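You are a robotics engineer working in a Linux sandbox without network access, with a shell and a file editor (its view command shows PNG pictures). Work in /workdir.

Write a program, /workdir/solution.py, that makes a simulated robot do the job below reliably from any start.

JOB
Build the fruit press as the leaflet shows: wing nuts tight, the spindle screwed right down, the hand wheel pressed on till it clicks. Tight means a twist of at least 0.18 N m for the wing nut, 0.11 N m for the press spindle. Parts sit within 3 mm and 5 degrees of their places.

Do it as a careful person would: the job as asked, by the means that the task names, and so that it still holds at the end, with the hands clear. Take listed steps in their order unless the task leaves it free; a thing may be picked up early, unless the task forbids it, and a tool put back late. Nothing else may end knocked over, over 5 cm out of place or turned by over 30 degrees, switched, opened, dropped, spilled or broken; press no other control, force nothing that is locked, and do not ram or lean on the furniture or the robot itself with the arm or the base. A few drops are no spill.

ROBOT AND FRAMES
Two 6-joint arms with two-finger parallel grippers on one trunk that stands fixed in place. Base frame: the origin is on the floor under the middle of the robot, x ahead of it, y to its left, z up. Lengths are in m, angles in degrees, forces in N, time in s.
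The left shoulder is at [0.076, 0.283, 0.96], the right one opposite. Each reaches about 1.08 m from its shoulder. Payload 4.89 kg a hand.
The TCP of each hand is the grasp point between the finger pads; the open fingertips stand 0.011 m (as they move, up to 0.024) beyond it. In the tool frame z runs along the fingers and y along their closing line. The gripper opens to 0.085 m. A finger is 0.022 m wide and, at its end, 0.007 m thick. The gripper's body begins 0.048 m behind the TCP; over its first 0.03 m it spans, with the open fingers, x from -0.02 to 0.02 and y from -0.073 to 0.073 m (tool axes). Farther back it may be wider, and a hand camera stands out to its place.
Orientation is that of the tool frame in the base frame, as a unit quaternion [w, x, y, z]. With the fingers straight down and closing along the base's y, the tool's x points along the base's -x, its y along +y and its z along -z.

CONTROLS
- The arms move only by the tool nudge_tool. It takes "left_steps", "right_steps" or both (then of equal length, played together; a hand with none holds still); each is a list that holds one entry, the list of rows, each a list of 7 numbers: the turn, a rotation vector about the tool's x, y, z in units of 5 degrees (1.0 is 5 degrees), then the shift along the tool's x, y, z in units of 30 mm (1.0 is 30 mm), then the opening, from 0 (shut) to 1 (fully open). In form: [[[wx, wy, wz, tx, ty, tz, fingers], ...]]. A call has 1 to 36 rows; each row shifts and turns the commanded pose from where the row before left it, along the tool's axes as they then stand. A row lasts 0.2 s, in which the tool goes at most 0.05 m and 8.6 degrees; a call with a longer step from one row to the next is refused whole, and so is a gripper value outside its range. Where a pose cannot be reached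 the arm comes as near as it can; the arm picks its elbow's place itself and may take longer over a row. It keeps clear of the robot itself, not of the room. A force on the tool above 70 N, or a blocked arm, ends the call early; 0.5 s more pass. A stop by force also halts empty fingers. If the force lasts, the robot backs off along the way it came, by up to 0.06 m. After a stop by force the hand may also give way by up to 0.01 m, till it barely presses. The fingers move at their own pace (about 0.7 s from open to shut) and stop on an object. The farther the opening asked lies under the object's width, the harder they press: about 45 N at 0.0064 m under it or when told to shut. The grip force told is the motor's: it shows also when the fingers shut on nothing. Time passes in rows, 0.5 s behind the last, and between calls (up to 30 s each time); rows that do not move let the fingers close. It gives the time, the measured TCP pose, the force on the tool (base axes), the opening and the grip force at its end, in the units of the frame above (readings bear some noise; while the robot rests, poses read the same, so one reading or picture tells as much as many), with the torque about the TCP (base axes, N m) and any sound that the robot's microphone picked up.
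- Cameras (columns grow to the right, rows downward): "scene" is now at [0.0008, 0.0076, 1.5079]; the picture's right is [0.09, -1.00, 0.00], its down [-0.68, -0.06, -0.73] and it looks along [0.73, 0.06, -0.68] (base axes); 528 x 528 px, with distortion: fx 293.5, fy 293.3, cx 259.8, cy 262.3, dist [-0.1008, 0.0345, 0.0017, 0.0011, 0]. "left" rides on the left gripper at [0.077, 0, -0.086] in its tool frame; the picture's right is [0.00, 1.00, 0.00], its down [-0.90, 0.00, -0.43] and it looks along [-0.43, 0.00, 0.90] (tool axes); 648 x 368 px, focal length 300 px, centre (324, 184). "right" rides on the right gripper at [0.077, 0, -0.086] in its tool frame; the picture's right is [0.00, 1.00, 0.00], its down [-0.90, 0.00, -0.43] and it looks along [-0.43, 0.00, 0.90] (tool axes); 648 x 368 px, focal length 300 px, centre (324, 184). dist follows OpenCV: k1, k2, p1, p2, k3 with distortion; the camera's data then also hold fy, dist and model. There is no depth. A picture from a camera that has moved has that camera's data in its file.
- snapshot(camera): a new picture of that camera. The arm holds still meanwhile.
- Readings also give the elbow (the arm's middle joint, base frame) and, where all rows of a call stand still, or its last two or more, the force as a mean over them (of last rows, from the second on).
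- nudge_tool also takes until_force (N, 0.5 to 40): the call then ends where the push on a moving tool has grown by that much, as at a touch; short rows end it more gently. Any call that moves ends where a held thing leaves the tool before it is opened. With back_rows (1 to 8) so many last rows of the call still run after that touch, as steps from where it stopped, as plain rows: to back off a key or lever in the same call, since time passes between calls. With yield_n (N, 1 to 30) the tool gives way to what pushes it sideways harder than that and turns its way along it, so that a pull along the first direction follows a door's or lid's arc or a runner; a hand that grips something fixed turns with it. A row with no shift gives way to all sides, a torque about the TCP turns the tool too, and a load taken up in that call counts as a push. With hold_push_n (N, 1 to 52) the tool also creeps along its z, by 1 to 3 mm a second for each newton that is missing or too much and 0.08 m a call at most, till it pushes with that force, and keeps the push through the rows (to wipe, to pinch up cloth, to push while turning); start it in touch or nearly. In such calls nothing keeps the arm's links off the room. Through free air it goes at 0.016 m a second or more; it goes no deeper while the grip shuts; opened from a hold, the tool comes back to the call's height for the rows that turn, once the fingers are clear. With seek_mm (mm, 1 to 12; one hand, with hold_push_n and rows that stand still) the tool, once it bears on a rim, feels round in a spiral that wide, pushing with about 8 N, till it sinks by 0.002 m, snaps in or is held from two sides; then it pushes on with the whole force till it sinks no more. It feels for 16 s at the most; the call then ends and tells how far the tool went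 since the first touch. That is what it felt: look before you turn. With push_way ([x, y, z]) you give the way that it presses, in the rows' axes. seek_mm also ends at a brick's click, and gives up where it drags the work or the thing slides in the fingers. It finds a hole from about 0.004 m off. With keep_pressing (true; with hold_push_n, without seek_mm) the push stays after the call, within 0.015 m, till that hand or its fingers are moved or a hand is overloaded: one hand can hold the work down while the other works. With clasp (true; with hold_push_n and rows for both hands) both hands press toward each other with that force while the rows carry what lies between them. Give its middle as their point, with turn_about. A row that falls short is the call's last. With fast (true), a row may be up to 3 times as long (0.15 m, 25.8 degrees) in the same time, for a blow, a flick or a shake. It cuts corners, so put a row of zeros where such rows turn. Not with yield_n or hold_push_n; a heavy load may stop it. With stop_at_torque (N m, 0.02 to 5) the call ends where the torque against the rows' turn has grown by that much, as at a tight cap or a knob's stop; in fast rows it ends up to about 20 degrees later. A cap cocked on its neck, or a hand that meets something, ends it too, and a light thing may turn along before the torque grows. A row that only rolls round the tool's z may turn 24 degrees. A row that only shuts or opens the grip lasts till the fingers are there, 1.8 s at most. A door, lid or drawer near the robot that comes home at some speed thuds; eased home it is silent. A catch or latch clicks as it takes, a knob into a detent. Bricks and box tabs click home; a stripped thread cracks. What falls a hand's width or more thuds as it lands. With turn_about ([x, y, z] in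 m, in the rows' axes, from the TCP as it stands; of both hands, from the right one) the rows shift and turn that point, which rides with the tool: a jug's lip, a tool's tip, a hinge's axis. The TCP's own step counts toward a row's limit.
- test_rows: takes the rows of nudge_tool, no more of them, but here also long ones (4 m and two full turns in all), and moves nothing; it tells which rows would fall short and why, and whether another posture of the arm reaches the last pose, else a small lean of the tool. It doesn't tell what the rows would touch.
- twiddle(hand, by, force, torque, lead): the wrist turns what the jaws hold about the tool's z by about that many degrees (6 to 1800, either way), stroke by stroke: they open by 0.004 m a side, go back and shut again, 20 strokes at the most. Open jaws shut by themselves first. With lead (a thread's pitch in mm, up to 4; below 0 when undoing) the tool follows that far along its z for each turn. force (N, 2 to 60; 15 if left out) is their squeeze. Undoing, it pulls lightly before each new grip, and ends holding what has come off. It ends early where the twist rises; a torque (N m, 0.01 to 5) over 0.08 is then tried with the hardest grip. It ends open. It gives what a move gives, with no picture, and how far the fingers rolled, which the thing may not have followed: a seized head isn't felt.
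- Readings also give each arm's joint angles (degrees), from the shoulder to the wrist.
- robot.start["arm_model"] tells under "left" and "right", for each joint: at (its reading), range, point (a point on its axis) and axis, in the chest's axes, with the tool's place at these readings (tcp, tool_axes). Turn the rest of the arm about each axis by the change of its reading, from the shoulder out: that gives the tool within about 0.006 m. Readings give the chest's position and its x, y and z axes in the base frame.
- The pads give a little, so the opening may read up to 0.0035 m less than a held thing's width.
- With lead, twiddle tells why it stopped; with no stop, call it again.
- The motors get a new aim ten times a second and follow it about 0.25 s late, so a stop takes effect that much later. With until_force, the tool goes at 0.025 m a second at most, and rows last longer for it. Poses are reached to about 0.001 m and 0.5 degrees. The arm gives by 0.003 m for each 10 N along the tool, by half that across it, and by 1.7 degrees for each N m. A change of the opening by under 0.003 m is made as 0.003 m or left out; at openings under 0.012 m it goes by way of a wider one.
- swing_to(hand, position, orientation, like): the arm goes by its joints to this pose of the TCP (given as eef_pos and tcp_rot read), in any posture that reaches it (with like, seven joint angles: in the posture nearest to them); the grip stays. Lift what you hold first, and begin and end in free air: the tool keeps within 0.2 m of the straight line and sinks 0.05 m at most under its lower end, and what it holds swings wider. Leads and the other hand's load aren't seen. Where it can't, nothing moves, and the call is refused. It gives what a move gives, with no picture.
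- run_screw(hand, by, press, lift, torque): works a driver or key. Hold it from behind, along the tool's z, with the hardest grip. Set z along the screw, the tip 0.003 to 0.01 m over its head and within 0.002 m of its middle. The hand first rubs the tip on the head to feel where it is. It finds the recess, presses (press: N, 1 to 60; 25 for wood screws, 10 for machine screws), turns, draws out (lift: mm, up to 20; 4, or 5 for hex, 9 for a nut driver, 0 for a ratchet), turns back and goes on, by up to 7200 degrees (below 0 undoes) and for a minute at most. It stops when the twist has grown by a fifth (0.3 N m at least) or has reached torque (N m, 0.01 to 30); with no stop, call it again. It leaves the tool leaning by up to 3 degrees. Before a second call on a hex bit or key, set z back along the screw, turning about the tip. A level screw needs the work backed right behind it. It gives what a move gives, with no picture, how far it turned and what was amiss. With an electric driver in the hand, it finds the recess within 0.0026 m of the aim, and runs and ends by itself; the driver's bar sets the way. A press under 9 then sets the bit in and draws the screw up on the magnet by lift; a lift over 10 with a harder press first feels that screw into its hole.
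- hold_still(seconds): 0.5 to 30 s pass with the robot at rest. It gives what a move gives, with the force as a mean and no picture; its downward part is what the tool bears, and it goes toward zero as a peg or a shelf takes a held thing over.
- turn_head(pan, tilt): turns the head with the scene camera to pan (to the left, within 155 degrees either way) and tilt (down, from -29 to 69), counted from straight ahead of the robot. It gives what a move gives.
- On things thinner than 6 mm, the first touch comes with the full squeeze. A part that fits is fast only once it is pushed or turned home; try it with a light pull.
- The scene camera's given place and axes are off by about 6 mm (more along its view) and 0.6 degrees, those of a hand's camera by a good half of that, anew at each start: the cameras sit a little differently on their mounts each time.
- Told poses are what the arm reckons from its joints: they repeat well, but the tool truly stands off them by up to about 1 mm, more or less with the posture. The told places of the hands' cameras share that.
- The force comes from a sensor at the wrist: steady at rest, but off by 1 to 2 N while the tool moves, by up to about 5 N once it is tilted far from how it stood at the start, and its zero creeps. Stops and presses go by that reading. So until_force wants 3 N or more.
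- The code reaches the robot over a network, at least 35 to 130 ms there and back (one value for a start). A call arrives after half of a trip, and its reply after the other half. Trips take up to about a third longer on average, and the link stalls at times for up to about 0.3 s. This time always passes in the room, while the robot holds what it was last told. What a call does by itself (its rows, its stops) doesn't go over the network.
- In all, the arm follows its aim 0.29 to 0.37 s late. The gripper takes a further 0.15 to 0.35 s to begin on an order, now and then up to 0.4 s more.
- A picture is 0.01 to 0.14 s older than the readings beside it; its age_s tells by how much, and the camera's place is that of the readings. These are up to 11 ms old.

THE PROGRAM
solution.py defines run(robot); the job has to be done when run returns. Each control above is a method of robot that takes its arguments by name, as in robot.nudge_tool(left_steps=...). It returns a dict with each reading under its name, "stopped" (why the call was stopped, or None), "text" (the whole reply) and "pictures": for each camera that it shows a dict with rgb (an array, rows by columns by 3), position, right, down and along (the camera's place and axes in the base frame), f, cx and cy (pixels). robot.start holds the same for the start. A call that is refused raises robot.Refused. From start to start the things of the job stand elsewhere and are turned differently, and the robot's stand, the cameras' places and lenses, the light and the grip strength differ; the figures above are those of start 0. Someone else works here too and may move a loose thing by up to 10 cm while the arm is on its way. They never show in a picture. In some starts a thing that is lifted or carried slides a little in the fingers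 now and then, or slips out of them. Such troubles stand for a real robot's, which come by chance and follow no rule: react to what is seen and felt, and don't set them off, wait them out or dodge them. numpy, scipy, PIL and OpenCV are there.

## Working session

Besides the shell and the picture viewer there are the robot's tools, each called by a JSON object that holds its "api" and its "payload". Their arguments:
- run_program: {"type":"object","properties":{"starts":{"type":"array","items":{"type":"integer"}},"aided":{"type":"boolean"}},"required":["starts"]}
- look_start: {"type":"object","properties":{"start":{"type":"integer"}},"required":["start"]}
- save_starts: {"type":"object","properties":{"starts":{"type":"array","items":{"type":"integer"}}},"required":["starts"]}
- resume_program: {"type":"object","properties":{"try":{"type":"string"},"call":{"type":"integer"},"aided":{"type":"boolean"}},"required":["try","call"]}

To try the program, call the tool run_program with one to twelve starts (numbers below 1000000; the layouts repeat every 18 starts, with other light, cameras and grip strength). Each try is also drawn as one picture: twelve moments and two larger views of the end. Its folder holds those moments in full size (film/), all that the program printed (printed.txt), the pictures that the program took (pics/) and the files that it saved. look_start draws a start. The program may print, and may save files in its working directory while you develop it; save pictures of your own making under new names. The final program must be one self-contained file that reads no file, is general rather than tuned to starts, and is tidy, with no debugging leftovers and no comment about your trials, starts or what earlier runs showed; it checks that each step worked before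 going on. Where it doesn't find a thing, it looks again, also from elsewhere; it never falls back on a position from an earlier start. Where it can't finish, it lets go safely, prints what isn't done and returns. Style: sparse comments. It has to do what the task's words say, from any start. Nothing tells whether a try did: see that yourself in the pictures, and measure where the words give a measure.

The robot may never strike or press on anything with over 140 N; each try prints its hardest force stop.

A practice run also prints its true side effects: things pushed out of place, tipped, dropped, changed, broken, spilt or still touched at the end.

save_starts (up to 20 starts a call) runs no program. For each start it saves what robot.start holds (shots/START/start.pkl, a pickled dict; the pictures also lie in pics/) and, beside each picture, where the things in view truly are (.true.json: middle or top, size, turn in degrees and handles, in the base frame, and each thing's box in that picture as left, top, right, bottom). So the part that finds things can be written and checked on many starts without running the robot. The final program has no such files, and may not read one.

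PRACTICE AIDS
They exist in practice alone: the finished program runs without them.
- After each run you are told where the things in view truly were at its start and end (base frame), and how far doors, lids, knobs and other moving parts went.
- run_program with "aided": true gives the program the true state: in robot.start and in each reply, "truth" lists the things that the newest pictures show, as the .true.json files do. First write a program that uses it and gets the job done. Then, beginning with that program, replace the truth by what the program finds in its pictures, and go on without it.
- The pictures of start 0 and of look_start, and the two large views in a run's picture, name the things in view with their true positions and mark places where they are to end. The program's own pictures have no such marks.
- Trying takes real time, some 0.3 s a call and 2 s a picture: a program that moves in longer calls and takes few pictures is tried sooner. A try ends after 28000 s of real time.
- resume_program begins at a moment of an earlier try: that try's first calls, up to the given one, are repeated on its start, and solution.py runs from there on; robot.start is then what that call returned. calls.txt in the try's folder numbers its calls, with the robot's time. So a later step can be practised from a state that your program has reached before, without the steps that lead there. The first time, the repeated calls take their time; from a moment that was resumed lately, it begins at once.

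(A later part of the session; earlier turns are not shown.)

```bash
cd /workdir; cat src/30_parts.py src/40_find.py
```

```text
# ---------------------------------------------------------------- the parts

TABLE = 0.740
BOARD = 10 * MM


def green(r, g, b):
    return (g > 1.08 * r) & (g > 0.95 * b)


def red(r, g, b):
    return (r > 1.9 * g) & (b > 0.55 * g)


def wood(r, g, b):
    return (r > 1.05 * g) & (r < 2.4 * g) & (g > 1.1 * b)


def brass(r, g, b):
    return (r > g) & (r < 2.4 * g) & (g > 1.3 * b)


def steel(r, g, b):
    return (r < 1.55 * g) & (g < 1.6 * b) & (g < 1.1 * r)


class Grip:
    """Where the fingers take a part: the tool's pose in the part's frame, the width, and a cost."""

    def __init__(self, point, across, approach, width, depth, cost):
        approach = unit(approach)
        self.point, self.width, self.cost = np.array(point) * MM, width * MM, cost
        self.T = pose(self.point - approach * (fingertip(self.width) - depth * MM),
                      np.c_[np.cross(across, approach), across, approach])


def grips(point, across, width, depths, leans=range(-60, 61, 10), cost=0.0):
    """A fan of grips, leaning about the closing line; depths are fingertip depths in mm, best first."""
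    return [Grip(point, side * across, turn(across, lean) @ -Z, width, depth, cost + abs(lean) / 60 + (depths[0] - depth) / 12)
            for depth in depths for lean in leans for side in (1, -1)]


class Part:
    """turns: how many ways round it looks the same (0: round); ends: its height, if its two ends are alike.
    lies: the ways it can lie other than upright."""

    def __init__(self, name, shape, colour, paint, turns=1, ends=0, lies=(), grips=(), weight=0.5):
        self.name, self.shape, self.colour, self.paint = name, shape, colour, np.array(paint, float) * MM
        self.turns, self.ends, self.lies, self.weight = turns, ends, lies, weight
        self.grips = sorted(grips, key=lambda grip: grip.cost)
        self.skin = shape.solids.skin(7 * MM if turns != 1 else 20 * MM)
        self.middle = (self.skin.min(0) + self.skin.max(0)) / 2
        self.radius = np.linalg.norm(self.skin - self.middle, axis=1).max()
        self.alike = [pose(R=turn(Z, a)) for a in np.arange(0, 360, 360 / (turns or 24))]
        if ends:
            self.alike += [S @ pose(Z * ends * MM, turn(X, 180)) for S in self.alike]

    def foot(self, R):
        """How far the part, turned by R, reaches below its origin."""
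        return -(self.skin @ R[2]).min() if self.grips else 0


def ring(r, z, n=12):
    return [turn(Z, a) @ [r, 0, z] for a in np.arange(0, 360, 360 / n)]


def base_part():
    s = Shape(3)
    for k in range(10):
        R = turn(Z, 36 * k)
        for x, half, bright in ((52.4, 16, 1), (56.1, 15, -1), (67.9, 15, 1), (71.7, 21, -1)):
            s.line(R @ [x, -half, 58.3], R @ [x, half, 58.3], bright * R @ X)
        for side in (-1, 1):
            s.line(R @ [60, side * 17.4, 58.3], R @ [68, side * 17.4, 58.3], side * R @ Y)
    s.circle(88.5, 52.1, bright=1, arc=(-170, 170))
    for arc in ((-170, -102), (-78, 78), (102, 170)):
        s.circle(92.8, 52.1, arc=arc)
    s.cylinder(92, 29, 38, rims=False, sides=False)
    s.cylinder(92, 38, 51.5, bore=88.5, rims=False, sides=False).cylinder(74, 38, 57.5, bore=53, rims=False, sides=False)
    s.box((-119, -14, 27), (-88, 14, 48), edges=False)
    for foot in ((0, -107), (0, 107), *itertools.product((-65, 65), (-46, 46))):
        s.cylinder(10, 0, 29, at=foot, rims=False, sides=False)
    for y in (-1, 1):
        s.box((-15.6, y * 88, 29), (15.6, y * 123.6, 49.5), edges=False)
        s.cylinder(4.9, 52, 174, at=(0, y * 108), rims=False).cylinder(3.9, 174, 187, at=(0, y * 108), rims=False)
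        s.path([(-15.6, y * 93, 49.6), (-15.6, y * 123.6, 49.6), (15.6, y * 123.6, 49.6), (15.6, y * 93, 49.6)])
    return Part('base', s, green, ring(90, 52))


def board_part(name):
    s = Shape(5).box((-140, -135, 0), (140, 135, 10), edges=False)
    s.path([(-140, -135, 10), (140, -135, 10), (140, 135, 10), (-140, 135, 10), (-140, -135, 10)])
    if name == 'rack':
        for x in (-30.8, -49, -95.8, -114):
            s.box((x - 3.2, -130, 10), (x + 3.2, 130, 30), edges=False)
            s.path([(x - 3.5, -130, 30.3), (x + 3.5, -130, 30.3), (x + 3.5, 130, 30.3), (x - 3.5, 130, 30.3),
                    (x - 3.5, -130, 30.3)])
            for side in (-3.5, 3.5):
                s.line((x + side, -130, 10), (x + side, 130, 10))
    else:
        s.cylinder(14.4, 10, 44.6, 7.5, SOCKET[:2] / MM, rims=False).circle(14.4, 44.6, SOCKET[:2] / MM)
        for y in (-65, 65):
            s.box((90, y - 5, 10), (130, y + 5, 22), edges=False)
    return Part(name, s, None, [])


def table_part():
    s = Shape(12).box((-350, -600, -30), (350, 600, -10), edges=False)
    return Part('table', s.path([(50, -600, 0), (-350, -600, 0), (-350, 600, 0), (50, 600, 0)]), None, [])


def leaflet_part():
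    s, R = Shape(6), turn(Y, 29.5)
    s.box((0, -212, 0), (150, 212, 302), R, edges=False)
    for height in (0, 8, 95, 183):
        s.line(R @ [0, -202, height] + 3 * Z, R @ [0, 202, height] + 3 * Z)
    for y in (-210, -202, -101, 0, 101, 202, 210):
        s.line(R @ [0, y, 8] + 3 * Z, R @ [0, y, 200] + 3 * Z)
    return Part('leaflet', s, steel, [R @ [0, y, z] + 3 * Z for y in range(-195, 200, 30) for z in (4, 100)])


def crossbar_part():
    s = Shape(3).box((-16, -123, 0), (16, 123, 18), edges=False).cylinder(14.2, 18, 28, rims=False, sides=False)
    for z, side in itertools.product((0, 18), (-1, 1)):
        s.line((side * 15.9, -108, z), (side * 15.9, 108, z))
        s.circle(15.9, z, (0, side * 108), arc=(0, side * 180) if side > 0 else (180, 360))
        s.circle(5.4, z, (0, side * 108), bright=1)
    s.circle(14.2, 27.7).circle(7.3, 27.7, bright=1)
    holds = [g for y, cost in ((0, 0), (-25, 0.5), (25, 0.5)) for g in grips((0, y, 11), X, 32, (9, 4, 0), cost=cost)]
    return Part('crossbar', s, green, [(0, y, 18) for y in (-90, -60, -30, 30, 60, 90)], 2, grips=holds, weight=5.5)


def nut_part():
    s = Shape(1.5).cylinder(8.85, 0, 12, rims=False).circle(8.85, 12).circle(4.6, 11.6, bright=1).circle(8.7, 0)
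    for side in (-1, 1):
        s.box((side * 9, -2, 2), (side * 15, 2, 13), edges=False).box((side * 14, -2, 9), (side * 21.5, 2, 20), edges=False)
        for y in (-1.8, 1.8):
            s.path([(side * x, y, z) for x, z in ((9, 13), (14, 21), (20.5, 20), (22, 12), (13, 2))])
        s.line((side * 20.5, -2, 20), (side * 20.5, 2, 20))
    holds = grips((0, 0, 7), Y, 18, (5, 2, -1)) + grips((0, 0, 15), X, 44, (8, 3), cost=0.5)
    holds += grips((22, 0, 16), Y, 4, (5, 0), cost=1.5)
    return Part('wing nut', s, brass, ring(7, 12, 8) + [(17, 0, 20), (-17, 0, 20)], 2,
                lies=[turn(X, 90) @ turn(Z, 17), turn(X, 90) @ turn(Z, -17), turn(X, 180), turn(Y, 48)], grips=holds)


def wheel_part():
    s = Shape(3).cylinder(42.3, 3.5, 6.5, bore=32.7, rims=False, sides=False).circle(42.5, 5).circle(32.5, 5)
    s.cylinder(13, 0, 25.5, rims=False).cylinder(9, 25.5, 29.3, rims=False, sides=False).circle(13, 25.5).circle(9, 29.3)
    return Part('hand wheel', s, red, ring(37.5, 9) + ring(5, 29, 4), 0, lies=[turn(X, 150)],
                grips=grips((0, 0, 20), Y, 26, (8, 4, 0)))


SOCKET = np.array([34, 19, 10]) * MM
SLOTS = (-39.9 * MM, -104.9 * MM)
TABLETOP, BASE, RACK, TRAY = table_part(), base_part(), board_part('rack'), board_part('tray')
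LEAFLET, CROSSBAR, NUT, WHEEL = leaflet_part(), crossbar_part(), nut_part(), wheel_part()
STAVE = Part('stave', Shape().box((-5, -16.3, 0.2), (5, 16.3, 94.8)), wood,
             [(0, y, z) for y in (-10, 0, 10) for z in (0, 95)] + [(x, y, z) for x, y in ((5, 0), (-5, 0), (0, 16.5), (0, -16.5))
                                                                  for z in (15, 47, 80)],
             2, 95, [turn(X, 90), turn(Y, 90)],
             grips((0, 0, 85), X, 10, (9, 3), (0, -7, 7, -15, 15, -22, 22, -30, 30, -45, 45, -60, 60))
             + grips((0, 0, 82), Y, 33, (10, 2, -2, -4.5, -6.5), cost=1.0)
             + [g for z in (55, 82) for across, width in ((X, 10), (Y, 33))
                for g in grips((0, 0, z), across, width, (3, 1, -1.5, -4), (-90, -80, -70, 70, 80, 90), 1.0)])
STRAINER = Part('strainer', Shape(3).cylinder(51, 0, 70, bore=48.3, rims=False).circle(51, 70).circle(48.3, 70).circle(51, 0)
                .cylinder(48.3, 0, 30, rims=False, sides=False), steel, ring(49.6, 70), 0, lies=[turn(X, 90)],
                grips=grips((0, 49.3, 57), Y, 3.5, (12,), (0, -15, 15, -30, 30, -45, 45)), weight=3.7)
PLATE = Part('plate', Shape(3).cylinder(45.9, 0, 13.3).cylinder(12.7, 13.3, 74), wood, ring(35, 13) + ring(6, 74, 4), 0,
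             lies=[turn(X, 119)], grips=grips((0, 0, 63), Y, 25.5, (10,), range(-90, 91, 10)))
HOOP = Part('hoop', Shape(3).cylinder(75.8, 0, 20, bore=70, rims=False).cylinder(70, 15, 20, bore=59.8, rims=False, sides=False)
            .circle(75.8, 20).circle(59.8, 20).circle(75.8, 0), green, ring(68, 20), 0,
            grips=grips((0, 67.5, 14), Y, 17, (7, 4, 1), (0, -15, 15, -30, 30)), weight=2.4)
TUBE = Part('spacer tube', Shape(2).cylinder(10, 0, 105, rims=False).circle(9.9, 0).circle(9.9, 105)
            .circle(5.3, 0, bright=1).circle(5.3, 105, bright=1), steel, ring(8, 105, 6) + ring(8, 0, 6) + ring(10, 52, 6), 0, 105,
            [turn(X, 90)], grips((0, 0, 93), Y, 20, (10, 4, -1)) + grips((0, 0, 65), Y, 20, (6, 2), (-90, -75, 75, 90), 1.0))
SPINDLE = Part('spindle', Shape(2).cylinder(14.8, 74, 92, rims=False).circle(14, 74).circle(14, 92).circle(5, 92).circle(3, 106)
               .cylinder(5, 92, 105, rims=False).cylinder(6, 0, 74, rims=False), steel, ring(10, 92, 8) + ring(14.8, 83, 8), 0,
               lies=[turn(X, 84), turn(X, 90)], grips=grips((0, 0, 83), Y, 29.5, (14, 8, 2)))


# ---------------------------------------------------------------- finding things

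class Sweep:
    """The edges of several views, laid onto level planes over a part of the table."""

    def __init__(self, views, lo, hi, res=1.25 * MM):
        self.views, self.lo, self.res = views, np.array(lo[:2]), res
        self.size = ((np.array(hi[:2]) - self.lo) / res / 2).astype(int) * 2
        self.planes = {}

    def plane(self, height):
        """Twice the edges' direction as cosine and sine, weighted by their trust."""
        w, h = self.size
        total = np.zeros((3, h, w), np.float32)
        xs, ys = np.arange(w, dtype=np.float32)[None], np.arange(h, dtype=np.float32)[:, None]
        for view in self.views:
            K = np.array([[view.f, 0, view.centre[0]], [0, view.f, view.centre[1]], [0, 0, 1]])
            H = K @ inv(view.T)[:3] @ [[self.res, 0, self.lo[0]], [0, self.res, self.lo[1]], [0, 0, height], [0, 0, 1]]
            H = H.astype(np.float32)
            depth = H[2, 0] * xs + H[2, 1] * ys + H[2, 2]
            u, v = ((H[k, 0] * xs + H[k, 1] * ys + H[k, 2]) / np.maximum(depth, 0.03) for k in (0, 1))
            a, b, c, seen = (layer / FINE for layer in cv2.split(cv2.remap(view.ridges, u, v, cv2.INTER_LINEAR)))
            fresh = (cv2.remap(view.fresh, u, v, cv2.INTER_LINEAR) / np.float32(255)) ** 2
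            ux, uy, vx, vy = H[0, 0] - u * H[2, 0], H[0, 1] - u * H[2, 1], H[1, 0] - v * H[2, 0], H[1, 1] - v * H[2, 1]
            px, py = a * ux + b * vx, b * ux + c * vx
            xx, xy, yy = px * ux + py * vx, px * uy + py * vy, (a * uy + 2 * b * vy) * uy + c * vy * vy
            seen *= fresh * (depth > 0.05) / (1 + np.square(np.square(depth / 0.4)))
            weight = seen * fresh * (a + c) / (np.maximum(xx + yy, cv2.magnitude(yy - xx, 2 * xy)) + 1e-6)
            total += [(yy - xx) * weight, -2 * xy * weight, seen]
        return total[:2] / (total[2] + 0.5)

    def scores(self, points, tangents, grain):
        """For each place on a grid that is so many times coarser: how well edge points round it match."""
        w, h = self.size // grain
        total = np.zeros((h, w), np.float32)
        cells = np.round(points[:, :2] / self.res / grain).astype(int).tolist()
        levels = np.round(points[:, 2] / self.res / grain / 2).astype(int).tolist()
        twice = 2 * np.arctan2(tangents[:, 1], tangents[:, 0])
        for (i, j), level, *ks in zip(cells, levels, np.cos(twice).tolist(), np.sin(twice).tolist()):
            if abs(i) < w and abs(j) < h:
                if level not in self.planes:
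                    self.planes[level] = [cv2.pyrDown(plane) if grain > 1 else plane
                                          for plane in self.plane(level * self.res * grain * 2)]
                to = total[max(0, -j):h - max(0, j), max(0, -i):w - max(0, i)]
                for plane, k in zip(self.planes[level], ks):
                    cv2.scaleAdd(plane[max(0, j):h + min(0, j), max(0, i):w + min(0, i)], k / len(cells), to, to)
        return total

    def peaks(self, part, ways, floors, span=None):
        """The best matching poses among those that rest in one of the ways on one of the floors."""
        grain = 1 + (len(ways) > 5)
        best = np.full(self.size[::-1] // grain, -1, np.float32)
        which, poses, self.planes = np.zeros(best.shape, np.int32), [], {}
        for R in ways:
            points, tangents = upper_edges(part, R)
            for yaw, floor in itertools.product(yaws(part, R, span, (1 + 2 * grain) * MM), floors):
                T = pose((floor + part.foot(R)) * Z - turn(Z, yaw) @ R @ part.middle * [1, 1, 0], turn(Z, yaw) @ R)
                score = self.scores(apply(T, points), tangents @ T[:3, :3].T, grain)
                np.putmask(which, score > best, len(poses))
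                best = cv2.max(best, score)
                poses.append(T)
        js, is_ = np.nonzero(best == cv2.dilate(best, np.ones((9 - 2 * grain,) * 2)))
        for n in np.argsort(-best[js, is_])[:400]:
            xy = self.lo + np.array([is_[n], js[n]]) * self.res * grain
            yield Thing(part, shifted(poses[which[js[n], is_[n]]], [*xy, 0]))


def upper_edges(part, R, most=64):
    """The level edges of a part that show from most sides above it, as points and tangents."""
    rows = part.shape.edges
    rows = rows[np.abs(rows[:, 3:6] @ R[2]) < 0.75]
    eyes = [part.middle + R.T @ eye for eye in np.array(ring(0.13, 0.28, 5))]
    rows = rows[np.mean([~part.shape.solids.hide(eye, rows[:, :3]) for eye in eyes], 0) > 0.7]
    for _, r, heights in part.shape.outlines if abs(R[2, 2]) < 0.75 else ():
        for side in (-r, r):
            sides = [[*(unit(np.cross(Z, R[2])) * side + Z * z), *Z, 0, 0, 0] for z in heights]
            rows = np.vstack([rows, sides])
    rows = rows[np.linspace(0, len(rows) - 1, min(most, len(rows))).astype(int)]
    return rows[:, :3], rows[:, 3:6]


def yaws(part, R, span, step):
    """All directions that a part can face, so that its ends move by about a step from one to the next."""
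    level = abs(R[2, 2]) > 0.999
    if level and not part.turns:
        return [0]
    span = span or (0, 360 / part.turns if level else 180 if part.ends and abs(R[2, 2]) < 0.01 else 360)
    length = np.linalg.norm(((part.skin - part.middle) @ R.T)[:, :2], axis=1).max()
    return np.arange(*span, 30 if not part.turns and abs(R[2, 2]) > 0.95 else np.degrees(step / length))


def rests(part, tier):
    """The ways in which a part may rest: upright, then lying on a flat, then leaning anyhow."""
    if tier < 2:
        return [np.eye(3)] if tier == 0 else list(part.lies) or [turn(X, 180)]
    step = np.degrees(5.5 * MM / part.radius)
    tilts = np.arange(90 if part.ends else 180 if part.lies else 30, step / 2, -step)
    return [turn(X, tilt) @ turn(Z, roll) for tilt in tilts
            for roll in (np.arange(0, 180, 22.5 / np.sin(np.radians(tilt)) ** 0.7) if part is NUT else (0, 90)[:part.turns or 1])]


def painted(part, T, views, clutter=Solids()):
    """The share of the part's visible sample points that have its colour."""
    if part.colour is None:
        return 1.0
    points = apply(T, part.paint)
    hidden = clutter + part.shape.solids.moved(T)
    colours = [view.colours(points)[view.sees(points, hidden)] for view in views]
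    colours = np.vstack(colours + [np.zeros((1, 3))])
    return part.colour(*colours.T).mean()


def best_views(views, point, count):
    """The views that see the point from nearest by."""
    seeing = [v for v in views if v.sees(np.array([point]), Solids())[0] and v.inside(v.project(point), 15)]
    return sorted(seeing, key=lambda v: np.linalg.norm(v.T[:3, 3] - point))[:count]


class Thing:
    def __init__(self, part, T, score=1.0):
        self.part, self.T, self.score = part, T, score
        self.built = False

    @property
    def solids(self):
        return self.part.shape.solids.moved(self.T)

    @property
    def middle(self):
        return apply(self.T, self.part.middle)

    @property
    def top(self):
        return np.r_[self.middle[:2], apply(self.T, self.part.skin)[:, 2].max()]


def solids_of(things):
    return sum((thing.solids for thing in things), Solids())


def joined(things, T):
    """Upright things as one shape in the frame T."""
    shape = Shape(3)
    for thing in things:
        P, own = inv(T) @ thing.T, thing.part.shape
        shape.solids += own.solids.moved(P)
        ways = (own.edges[:, 3:].reshape(-1, 3) @ P[:3, :3].T).reshape(-1, 6)
        shape.edges = np.vstack([shape.edges, np.c_[apply(P, own.edges[:, :3]), ways]])
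        shape.outlines += [(apply(P, [*at, 0])[:2], r, heights * P[2, 2] + P[2, 3]) for at, r, heights in own.outlines]
    return shape


def scattered(thing, count):
    """Poses a few mm and degrees round a thing's, on the same level."""
    luck = np.random.default_rng(0)
    spin = 0.025 / thing.part.radius * 8
    return [pose(thing.middle + luck.normal(0, 2.5 * MM, 3) * [1, 1, 0], turn(Z, luck.normal(0, spin))) @ shifted(thing.T, -thing.middle)
            for _ in range(count)]


def settle(part, T, views, clutter, slack=3, reaches=(3, 2, 2), lean=None):
    """Fit a resting part, and rate it by its edges and its colour."""
    views = best_views(views, Thing(part, T).top, 7) if part.grips else views
    lean = lean or (1.5 if np.abs(T[2, :3]).max() > 0.999 else 5)
    found = fit(part.shape, T, views, (slack, slack, min(lean, 3), lean, lean, 6), clutter, reaches, part.middle)
    enough = min(1, found.count / (min(len(views), 2) * 0.2 * len(part.shape.edges) + 1))
    return Thing(part, found.T, found.score * enough * min(1, 0.3 + painted(part, found.T, views, clutter)))


def possible(thing, others, overlap=2.8 * MM):
    """Whether a thing is over the table and clear of the others."""
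    if not thing.part.grips:
        return True
    skin = apply(thing.T, thing.part.skin)
    solids = solids_of(others).near(thing.middle, thing.part.radius)
    tops = [other.solids for other in others if other.part is TABLETOP]
    return solids.distance(np.vstack([skin, (skin + thing.middle) / 2])).min() > -overlap and \
        all(top.distance(np.array([[*thing.middle[:2], TABLE - 0.02]])) < 0 for top in tops)


def find(part, sweep, ways, floors, known, count, least, span=None):
    """Up to so many more things of a kind, the best first."""
    clutter, loosely = solids_of(known), len(ways) > 5
    guesses = (guess for guess in sweep.peaks(part, ways, floors, span) if possible(guess, known, (4.5 + 2 * loosely) * MM))
    guesses = [settle(part, guess.T, sweep.views, clutter, *(4, (5, 3, 2, 2), 10) * loosely)
               for guess in itertools.islice(guesses, (14 if part.grips else 1) + 4 * count)]
    found = []
    for thing in sorted(guesses, key=lambda thing: -thing.score):
        if thing.score > 0.6 * least and len(found) < count and possible(thing, known + found, 4.5 * MM):
            clutter = solids_of(known + found)
            loose = settle(part, thing.T, sweep.views, clutter, 4, (7, 5, 3, 2, 2), 12 if part.grips else 1)
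            thing = loose if loose.score > max(thing.score + 0.05, least + 0.08) else thing
            if thing.score > least and possible(thing, known + found):
                found.append(thing)
    return found
```

```bash
cd /workdir; cat src/50_arm.py src/60_cell.py
```

```text
# ---------------------------------------------------------------- an arm

FULL = 0.085
SHOULDER = np.array([0.06, 0.42, 0.96])
UPPER, FORE, SIDESTEP, WRIST, HAND = 0.425, 0.392, 0.134, 0.1, 0.242
MAX_ROLL = 172
STRETCH = 3 * MM


class Mishap(Exception):
    pass


class Arm:
    def __init__(self, robot, side):
        self.robot, self.side = robot, side
        self.mirror = np.array([1, 1 if side == 'left' else -1, 1])
        self.camera, self.heard = Camera(), ''
        self.held = self.hold = self.grip = self.span = self.base = None
        self.read(robot.start)
        self.aim, self.opening = self.T, min(self.width, FULL)
        picture = robot.start['pictures'][side]
        self.mount = inv(self.T) @ pose(picture['position'], camera_axes(picture))

    def read(self, reply):
        w, *xyz = reply[self.side + '_tcp_rot']
        self.T = pose(reply[self.side + '_eef_pos'], Rotation.from_quat([*xyz, w]).as_matrix())
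        self.width = reply[self.side + '_width']
        self.force = np.array(reply[self.side + '_contact_force'])
        self.torque = np.array(reply[self.side + '_wrist_torque'])
        self.heard += ''.join(line for line in reply['text'].splitlines() if line.startswith('heard'))
        if 'heard' in reply['text']: log('  HEARD', [line for line in reply['text'].splitlines() if 'heard' in line])  #dbg
        self.reply = reply  #dbg
        return reply

    @property
    def emptied(self):
        return self.held is not None and self.width < 1.2 * MM

    def posture(self, T):
        """The reach to spare, the last joint's angle, and points along the wrist and the forearm."""
        p, x, y, z = (T[:3, k] * self.mirror for k in (3, 0, 1, 2))
        centre = p - HAND * z - SHOULDER
        a = math.atan2(centre[1], centre[0]) + math.asin(min(1, SIDESTEP / math.hypot(*centre[:2])))
        out, side = np.array([math.cos(a), math.sin(a), 0]), np.array([-math.sin(a), math.cos(a), 0])
        w = np.array([-z[2] * side[1], z[2] * side[0], z[0] * side[1] - z[1] * side[0]])
        sine = math.hypot(*w)
        w /= max(sine, 1e-9)
        joint = centre - WRIST * w
        r, h = joint @ out, joint[2]
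        far = math.hypot(r, h)
        spare = min(UPPER + FORE - far, far - 0.3, sine - 0.4)
        rise = math.atan2(h, r) + math.acos(min(1, max(-1, (far ** 2 + UPPER ** 2 - FORE ** 2) / (2 * far * UPPER))))
        elbow, end = UPPER * (out * math.cos(rise) + Z * math.sin(rise)), joint + SIDESTEP * side
        spine = [centre - 0.05 * w, joint, joint - 0.02 * w, joint + 0.07 * side, end, end + 0.02 * side,
                 0.8 * end + 0.2 * elbow, 0.6 * end + 0.4 * elbow]
        roll = math.degrees(math.atan2(-(y @ w) * self.mirror[1], -(x @ w)))
        return spare, roll, (np.array(spine) + SHOULDER) * self.mirror

    def outward(self, p):
        return unit((p - SHOULDER * self.mirror) * [1, 1, 0])

    def rolled(self, p, z, roll):
        """The pose at p that points along z with the last joint at this angle."""
        T = pose(p, align(-Z, z) @ np.diag([-1.0, 1, -1]))
        return T @ pose(R=turn(Z, (self.posture(T)[1] - roll) * self.mirror[1]))

    def reaches(self, T):
        spare, roll, _ = self.posture(T)
        return spare >= STRETCH and abs(roll) <= MAX_ROLL

    def within_reach(self, T, lean):
        """The pose, leant outward by up to so many degrees and then drawn back, till the arm reaches it."""
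        out = self.outward(T[:3, 3])
        for _ in range(12):
            lack = STRETCH - self.posture(T)[0]
            if lack <= 0:
                break
            by = min(lean, np.degrees((lack + 0.3 * MM) / HAND))
            lean -= by
            T = pose(T[:3, 3] - out * (0 if by else lack + 0.3 * MM), turn(np.cross(out, Z), by) @ T[:3, :3])
        return T

    def between(self, A, B, step, swing=7.0):
        """Poses from A to B by a way round that the last joint can go."""
        a, b = self.posture(A)[1], self.posture(B)[1]
        tip = rotvec(align(A[:3, 2], B[:3, 2]))
        n = math.ceil(max(gap(A, B) / step, (abs(b - a) + np.degrees(np.linalg.norm(tip))) / swing, 1e-3))
        return [self.rolled(A[:3, 3] + t * (B[:3, 3] - A[:3, 3]), from_rotvec(t * tip) @ A[:3, 2], a + t * (b - a))
                for t in np.arange(1, n) / n] + [B]

    def rows(self, poses):
        """At most 36 rows, where they end, and the poses that are left over."""
        rows, A = [], self.aim
        for k, B in enumerate(poses):
            step = inv(A) @ B
            w = rotvec(step[:3, :3])
            only_rolls = np.hypot(*w[:2]) + gap(A, B) < 1e-9
            n = math.ceil(max(np.degrees(np.linalg.norm(w)) / (23 if only_rolls else 8.4), gap(A, B) / 0.049, 1e-3))
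            if len(rows) + n > 36 and rows:
                return rows, A, poses[k:]
            for i in range(n):
                shift = from_rotvec(-w * i / n) @ step[:3, 3] / n
                rows.append(np.r_[np.degrees(w) / 5 / n, shift / 0.03, self.opening / FULL].tolist())
            A = B
        return rows, A, []

    def play(self, poses, **options):
        """Run through the poses; tells why the arm stopped, if it did."""
        while poses:
            rows, self.aim, poses = self.rows(poses)
            stopped = self.read(self.robot.nudge_tool(**{self.side + '_steps': [rows]}, **options))['stopped']
            if stopped or 'hold_push_n' in options or gap(self.T, self.aim) > 8 * MM or twist(self.T, self.aim) > 3:
                log('   resync', self.side, diff(self.aim, self.T), (stopped or '')[:95], self.force)  #dbg
                self.aim = self.T
            if self.emptied or self.held and self.width < self.span - 4 * MM:
                self.span = self.width
                raise Mishap(f'the {self.held.part.name} slipped')
            if stopped:
                return stopped
        return None

    def go(self, poses, **options):
        """Move through free air and come to rest."""
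        stopped = self.play(poses + poses[-1:], **options)
        if stopped:
            raise Mishap(f'the arm stopped: {stopped}')
        if np.abs(self.T - self.aim)[:3, 3].max() > 0.9 * MM or twist(self.T, self.aim) > 0.7:
            log('   trim', self.side, diff(self.aim, self.T))  #dbg
            self.aim = self.T

    def slide(self, goal, step, **options):
        return self.play(self.between(self.aim, goal, step), **options)

    def wound(self, T):
        """The last joint's angle, counted the way a screw is tightened."""
        return -self.posture(T)[1] * self.mirror[1]

    def roll(self, by, step, **options):
        n = math.ceil(abs(by) / step + 1e-6)
        return self.play([self.aim @ pose(R=turn(Z, by * k / n)) for k in range(1, n + 1)], **options)

    def push_down(self, force, **options):
        self.play([self.aim] * 14, hold_push_n=force, push_way=(-self.aim[2, :3]).tolist(), **options)
        log('  push', force, options, self.force, [l[:200] for l in self.reply['text'].splitlines() if not l.startswith(('left', 'right', 'chest', 'head', 'time'))])  #dbg

    def twiddle(self, **options):
        reply = self.read(self.robot.twiddle(hand=self.side, **options))
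        self.aim, self.opening = self.T, self.width
        return reply['stopped'] or ''

    def fingers(self, opening):
        self.opening = min(opening, FULL)
        return self.play([self.aim])

    def look(self):
        picture = self.robot.snapshot(camera=self.side)['pictures'][self.side]
        self.T = pose(self.T[:3, 3], camera_axes(picture) @ self.mount[:3, :3].T)
        return View(picture, self.camera, self.T @ self.mount, self.T, self.width)


# ---------------------------------------------------------------- moving about and looking

SURE, LIKELY, HINT = 0.46, 0.36, 0.28
ARM_RADIUS, LOOSE_HEIGHT = 0.055, 0.12
COUNTS = {TABLETOP: 1, RACK: 1, TRAY: 1, LEAFLET: 1, HOOP: 1, CROSSBAR: 1, STRAINER: 1, PLATE: 1, WHEEL: 1, TUBE: 2,
          SPINDLE: 1, STAVE: 10, NUT: 2}
LEFT_SIDE = (RACK, LEAFLET, HOOP, TUBE, STAVE)
FLOORS = TABLE + np.array([0, 10, 22, 30]) * MM


def slab(top):
    return Solids([[1.1, 0, top - 0.1, *np.eye(3).ravel(), 0.6, 1.2, 0.1, -1]])


def levelled(T, height):
    return pose([*T[:2, 3], height], turn(Z, heading(T[:3, 0])))


def backed(T, by):
    return shifted(T, -by * T[:3, 2])


class Cell:
    """The two arms and what is known of the table."""

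    def __init__(self, robot):
        self.arms = self.left, self.right = Arm(robot, 'left'), Arm(robot, 'right')
        self.things, self.base, self.busy = [], None, None
        self.surveyed, self.unseen = False, 0.2

    def clutter(self, *without):
        return solids_of(thing for thing in self.things if thing not in without)

    def loose(self, part):
        return [thing for thing in self.things if thing.part is part and not thing.built]

    def missing(self, part):
        return COUNTS[part] - sum(thing is not None and thing.part is part
                                  for thing in self.things + [arm.held for arm in self.arms])

    def room(self, arm, T, clutter, enough):
        """The free room round the arm, its hand and its load at a pose."""
        _, pads, rest = hand_model(round(arm.width / MM))
        points = [pads, rest] + ([apply(arm.hold, arm.held.part.skin)] if arm.held else [])
        return min(clutter.room(apply(T, np.vstack(points)), enough),
                   clutter.room(arm.posture(T)[2], enough + ARM_RADIUS) - ARM_RADIUS)

    def lowest(self, arm, T):
        return self.room(arm, T, slab(TABLE), 1.0)

    def routes(self, arm, goal):
        """Ways to the goal as three legs: up, over and down."""
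        luck = np.random.default_rng(0)
        for k in range(60):
            height = self.unseen + (0.02 + 0.025 * k if k < 9 else luck.uniform(0.02, 0.22))
            ends = [shifted(T, Z * max(0, height - self.lowest(arm, T))) for T in (arm.aim, goal)]
            if k >= 9:
                ends = [shifted(T, luck.normal(0, 0.03, 3) * [1, 1, 0]) for T in ends]
            stops = [arm.aim, *ends, goal]
            lean = 30 if k < 9 else luck.choice([0, 15, 30, 45])
            yield [[arm.within_reach(T, lean) for T in arm.between(A, B, 0.02)] for A, B in zip(stops, stops[1:])]

    def travel(self, arm, goal):
        if self.busy not in (None, arm):
            self.park(self.busy)
        self.busy = arm
        known = self.clutter() + slab(TABLE)
        everything = known + slab(TABLE + self.unseen)
        start, end = (self.room(arm, T, known, 12 * MM) - 1.5 * MM for T in (arm.aim, goal))
        for up, over, down in self.routes(arm, goal):
            if all(self.room(arm, T, clutter, 12 * MM) >= need for leg, clutter, need in
                   ((over, everything, 11 * MM), (up, known, start), (down, known, end)) for T in leg):
                break
        else:
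            raise Mishap('no free way for the arm')
        poses = [T for leg in (up, over) if len(leg) > 1 or not np.allclose(leg[0], arm.aim) for T in leg + leg[-1:]]
        if arm.held:
            arm.go(poses or [arm.aim])
            arm.go(down, until_force=7)
        else:
            arm.go(poses + down)

    def park(self, arm):
        self.travel(arm, arm.rolled(np.array([0.5, 0.5, 1.08]) * arm.mirror, -Z, 0))
        self.busy = None

    def viewpoint(self, arm, point, roll, distance, lean):
        ray = turn(Y, -19) @ Z
        clutter = self.clutter() + slab(TABLE + self.unseen)
        for more, farther in sorted(itertools.product(range(0, 61, 4), range(0, 300, 15)), key=lambda k: 5 * k[0] + k[1]):
            z = turn(np.cross(arm.outward(point), Z), min(lean + more, 62)) @ -Z
            T = pose(point)
            for _ in range(3):
                T = arm.rolled(T[:3, 3], z, roll)
                T[:3, 3] = point - T[:3, :3] @ (arm.mount[:3, 3] + ray * (distance + farther * MM))
            if arm.posture(T)[0] > 8 * MM and self.room(arm, T, clutter, 15 * MM) >= 15 * MM:
                return T
        return None

    def view(self, arm, point, roll, distance=0.27, lean=0):
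        """A list with a picture of the point, or an empty one where the arm can't get one."""
        T = self.viewpoint(arm, np.array(point), roll, distance, lean)
        if T is None:
            return []
        self.travel(arm, T)
        view = arm.look()
        if arm.held:
            view.fingers += arm.held.part.shape.solids.moved(view.tool @ arm.hold)
        return [view]

    def views_round(self, arm, point, rolls, distance=0.24):
        rolls = sorted(rolls, reverse=arm.posture(arm.aim)[1] > 0)
        return [view for roll in rolls for view in self.view(arm, point, roll, distance)]

    def nearest(self, point):
        return self.left if point[1] > -0.06 else self.right

    def move_base(self, T):
        shift = T @ inv(self.base.T)
        for thing in self.things:
            if thing.built:
                thing.T = shift @ thing.T
        self.base.T = T

    def find_base(self):
        views = []
        for arm, x, ys in ((self.left, 0.8, (0.25, 0.1, -0.05)), (self.left, 0.95, (0.0, 0.2, 0.4)), (self.right, 0.8, (-0.1, -0.3))):
            views += [view for y in ys for view in self.view(arm, (x, y, TABLE), 0, 0.4)]
            sweep = Sweep(views, (0.55, -0.45), (1.1, 0.5), 1.5 * MM)
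            for thing in find(BASE, sweep, rests(BASE, 0), [TABLE], [], 1, 0.25, (-90, 90)):
                log('base', show(thing.T), thing.score)  #dbg
                return thing
        raise Mishap('the base was not found')

    def relocate_base(self):
        """Find the base anew, with what stands in it."""
        press = Part('press', joined([thing for thing in self.things if thing.built], self.base.T), green, BASE.paint / MM)
        here, yaw = self.base.middle, heading(self.base.T[:3, 0])
        self.unseen = max(LOOSE_HEIGHT, press.skin[:, 2].max() + 0.01)
        views = self.views_round(self.busy or self.left, here, (-130, -45, 45, 130), 0.35)
        self.unseen = LOOSE_HEIGHT
        sweep = Sweep(views, here - 0.25, here + 0.25, 1.5 * MM)
        for found in find(press, sweep, rests(press, 0), [TABLE], [], 1, 0.25, (yaw - 45, yaw + 45)):
            log('relocated', diff(self.base.T, found.T), found.score)  #dbg
            self.move_base(levelled(found.T, TABLE))
            self.left.base = self.right.base = self.base.T
            return
        raise Mishap('the base was not found again')

    def calibrate(self, arm):
        """Fit the camera's mounting to pictures of the base from all sides."""
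        middle = apply(self.base.T, 0.06 * Z)
        views = [view for roll, distance, lean in ((-10, 0.2, 0), (-85, 0.32, 25), (-160, 0.2, 10), (160, 0.3, 0), (80, 0.2, 20))
                 for view in self.view(arm, middle, roll, distance, lean)]
        found = fit(BASE.shape, levelled(self.base.T, TABLE), views, (6, 6, 0.1, 0.02, 0.02, 2),
                    reaches=(10, 8, 5, 3, 2, 2, 2), camera=arm.camera)
        log('calib', arm.side, show(found.T), f'{found.score:.2f}', diff(np.eye(4), arm.camera.fix))  #dbg
        if found.score < 0.35:
            raise Mishap('the base was not seen clearly')
        arm.base = found.T
        self.move_base(found.T)
        return views

    def area(self, arm):
        return np.sort([self.base.T[:3, 3] + np.array(corner) * arm.mirror
                        for corner in ((-0.27, -0.1, 0), (0.42, 0.66, 0))], axis=0)

    def scan(self, arm, rolls):
        """Pictures of the arm's side of the table."""
        places = [(0.13, 0.07), (0.13, 0.27), (0.08, 0.45), (-0.11, 0.45), (-0.11, 0.27), (-0.11, 0.08)]
        return [view for k, roll in enumerate(rolls) for x, y in places[::(-1) ** k]
                for view in self.view(arm, self.base.T[:3, 3] + np.array([x, y, 0.05]) * arm.mirror, roll, 0.28)]

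    def confirm(self, thing):
        """Take a closer look at something that was seen faintly."""
        part, middle = thing.part, thing.middle
        views = self.views_round(self.nearest(middle), middle, (-160, -70, 20, 110), 0.18)
        views = [view.without(self.things) for view in views]
        if len(views) < 2:
            return None
        tight, loose = (settle(part, thing.T, views, self.clutter(), *how) for how in ((), (5, (8, 6, 4, 3, 2, 2), 15)))
        best = loose if loose.score > tight.score + 0.04 or not possible(tight, self.things) else tight
        best.score *= possible(best, self.things)
        sweep = Sweep(views, middle - part.radius - 0.035, middle + part.radius + 0.035)
        foot = thing.T[2, 3] - part.foot(thing.T[:3, :3])
        floors = FLOORS if foot < FLOORS[-1] + 5 * MM else foot + np.array([-6, 0, 6]) * MM
        for tier in range(3):
            if best.score < 0.55:
                best = (find(part, sweep, rests(part, tier), floors, self.things, 1, best.score + 0.04) or [best])[0]
        log('  confirm', part.name, show(best.T), f'{best.score:.2f}', versus(part, best.T))  #dbg
        return best if best.score > (LIKELY if abs(best.T[2, 2]) > 0.99 else SURE - 0.04) else None

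    def detect(self, parts, views, area, tiers, doubt=True, floors=None):
        """Add the missing things of these kinds that the views show."""
        for tier, part in itertools.product(tiers, parts):
            if not self.missing(part) or tier and not part.grips:
                continue
            sweep = Sweep([view.without(self.things) for view in views] if doubt else views, *area)
            usual = FLOORS[:1 if not part.grips else 4 if part is CROSSBAR or tier == 1 else 2]
            for thing in find(part, sweep, rests(part, tier), usual if floors is None else floors, self.things,
                              self.missing(part) + doubt, HINT if doubt or not part.grips else SURE,
                              (-4, 4) if part is TABLETOP else None if part.grips else (-25, 25)):
                log('  found', tier, part.name, show(thing.T), f'{thing.score:.2f}')  #dbg
                if self.missing(part) and possible(thing, self.things):
                    thing = self.confirm(thing) if part.grips and (thing.score < SURE or tier) else thing
                    self.things += [thing] if thing else []

    def survey_side(self, arm, views=()):
        """Forget the loose things on the arm's side, and find them anew."""
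        area = self.area(arm)
        arm.opening = FULL
        views = [*views, *self.scan(arm, (140, -10))]
        self.things = [thing for thing in self.things if thing.built or thing.part is TABLETOP
                       or (thing.middle[1] > self.base.T[1, 3]) != (arm is self.left)]
        parts = [part for part in COUNTS
                 if (part in LEFT_SIDE) == (arm is self.left) or part is TABLETOP or part.grips and self.surveyed]
        self.detect(parts, views, area, [0], False)
        self.detect(parts, views, area, range(3))

    def resurvey(self, place):
        self.survey_side(self.left if place[1] > self.base.T[1, 3] else self.right)

    def survey(self):
        self.base = self.find_base()
        self.base.built, self.things = True, [self.base]
        for arm in (self.right, self.left):
            self.survey_side(arm, self.calibrate(arm))
        self.surveyed, self.unseen = True, LOOSE_HEIGHT

    def search(self, part, near=None):
        """Look for missing things of a kind: round a place, then on the press, then all over the table."""
        before, press = self.missing(part), self.base.T[:3, 3]
        self.left.opening = self.right.opening = FULL
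        spots = [(press + 0.08 * Z, 0.11, TABLE + np.arange(0.038, 0.18, 0.012))]
        if near is not None:
            spots.insert(0, (np.r_[max(near[0], press[0] - 0.15), near[1], TABLE + 0.04], 0.2, None))
        for spot, half, floors in spots:
            if self.missing(part) == before:
                views = self.views_round(self.nearest(spot), spot, (-150, -90, -30, 30, 90, 150), 1.5 * half + 0.03)
                self.detect([part], views, (spot - half, spot + half), range(3), floors=floors)
        for rolls, arm in itertools.product(((70, -90), (170, 10, -140)), self.arms[::1 if part in LEFT_SIDE else -1]):
            if self.missing(part) < before or self.loose(part):
                return
            self.detect([part], self.scan(arm, rolls), self.area(arm), range(3))
```

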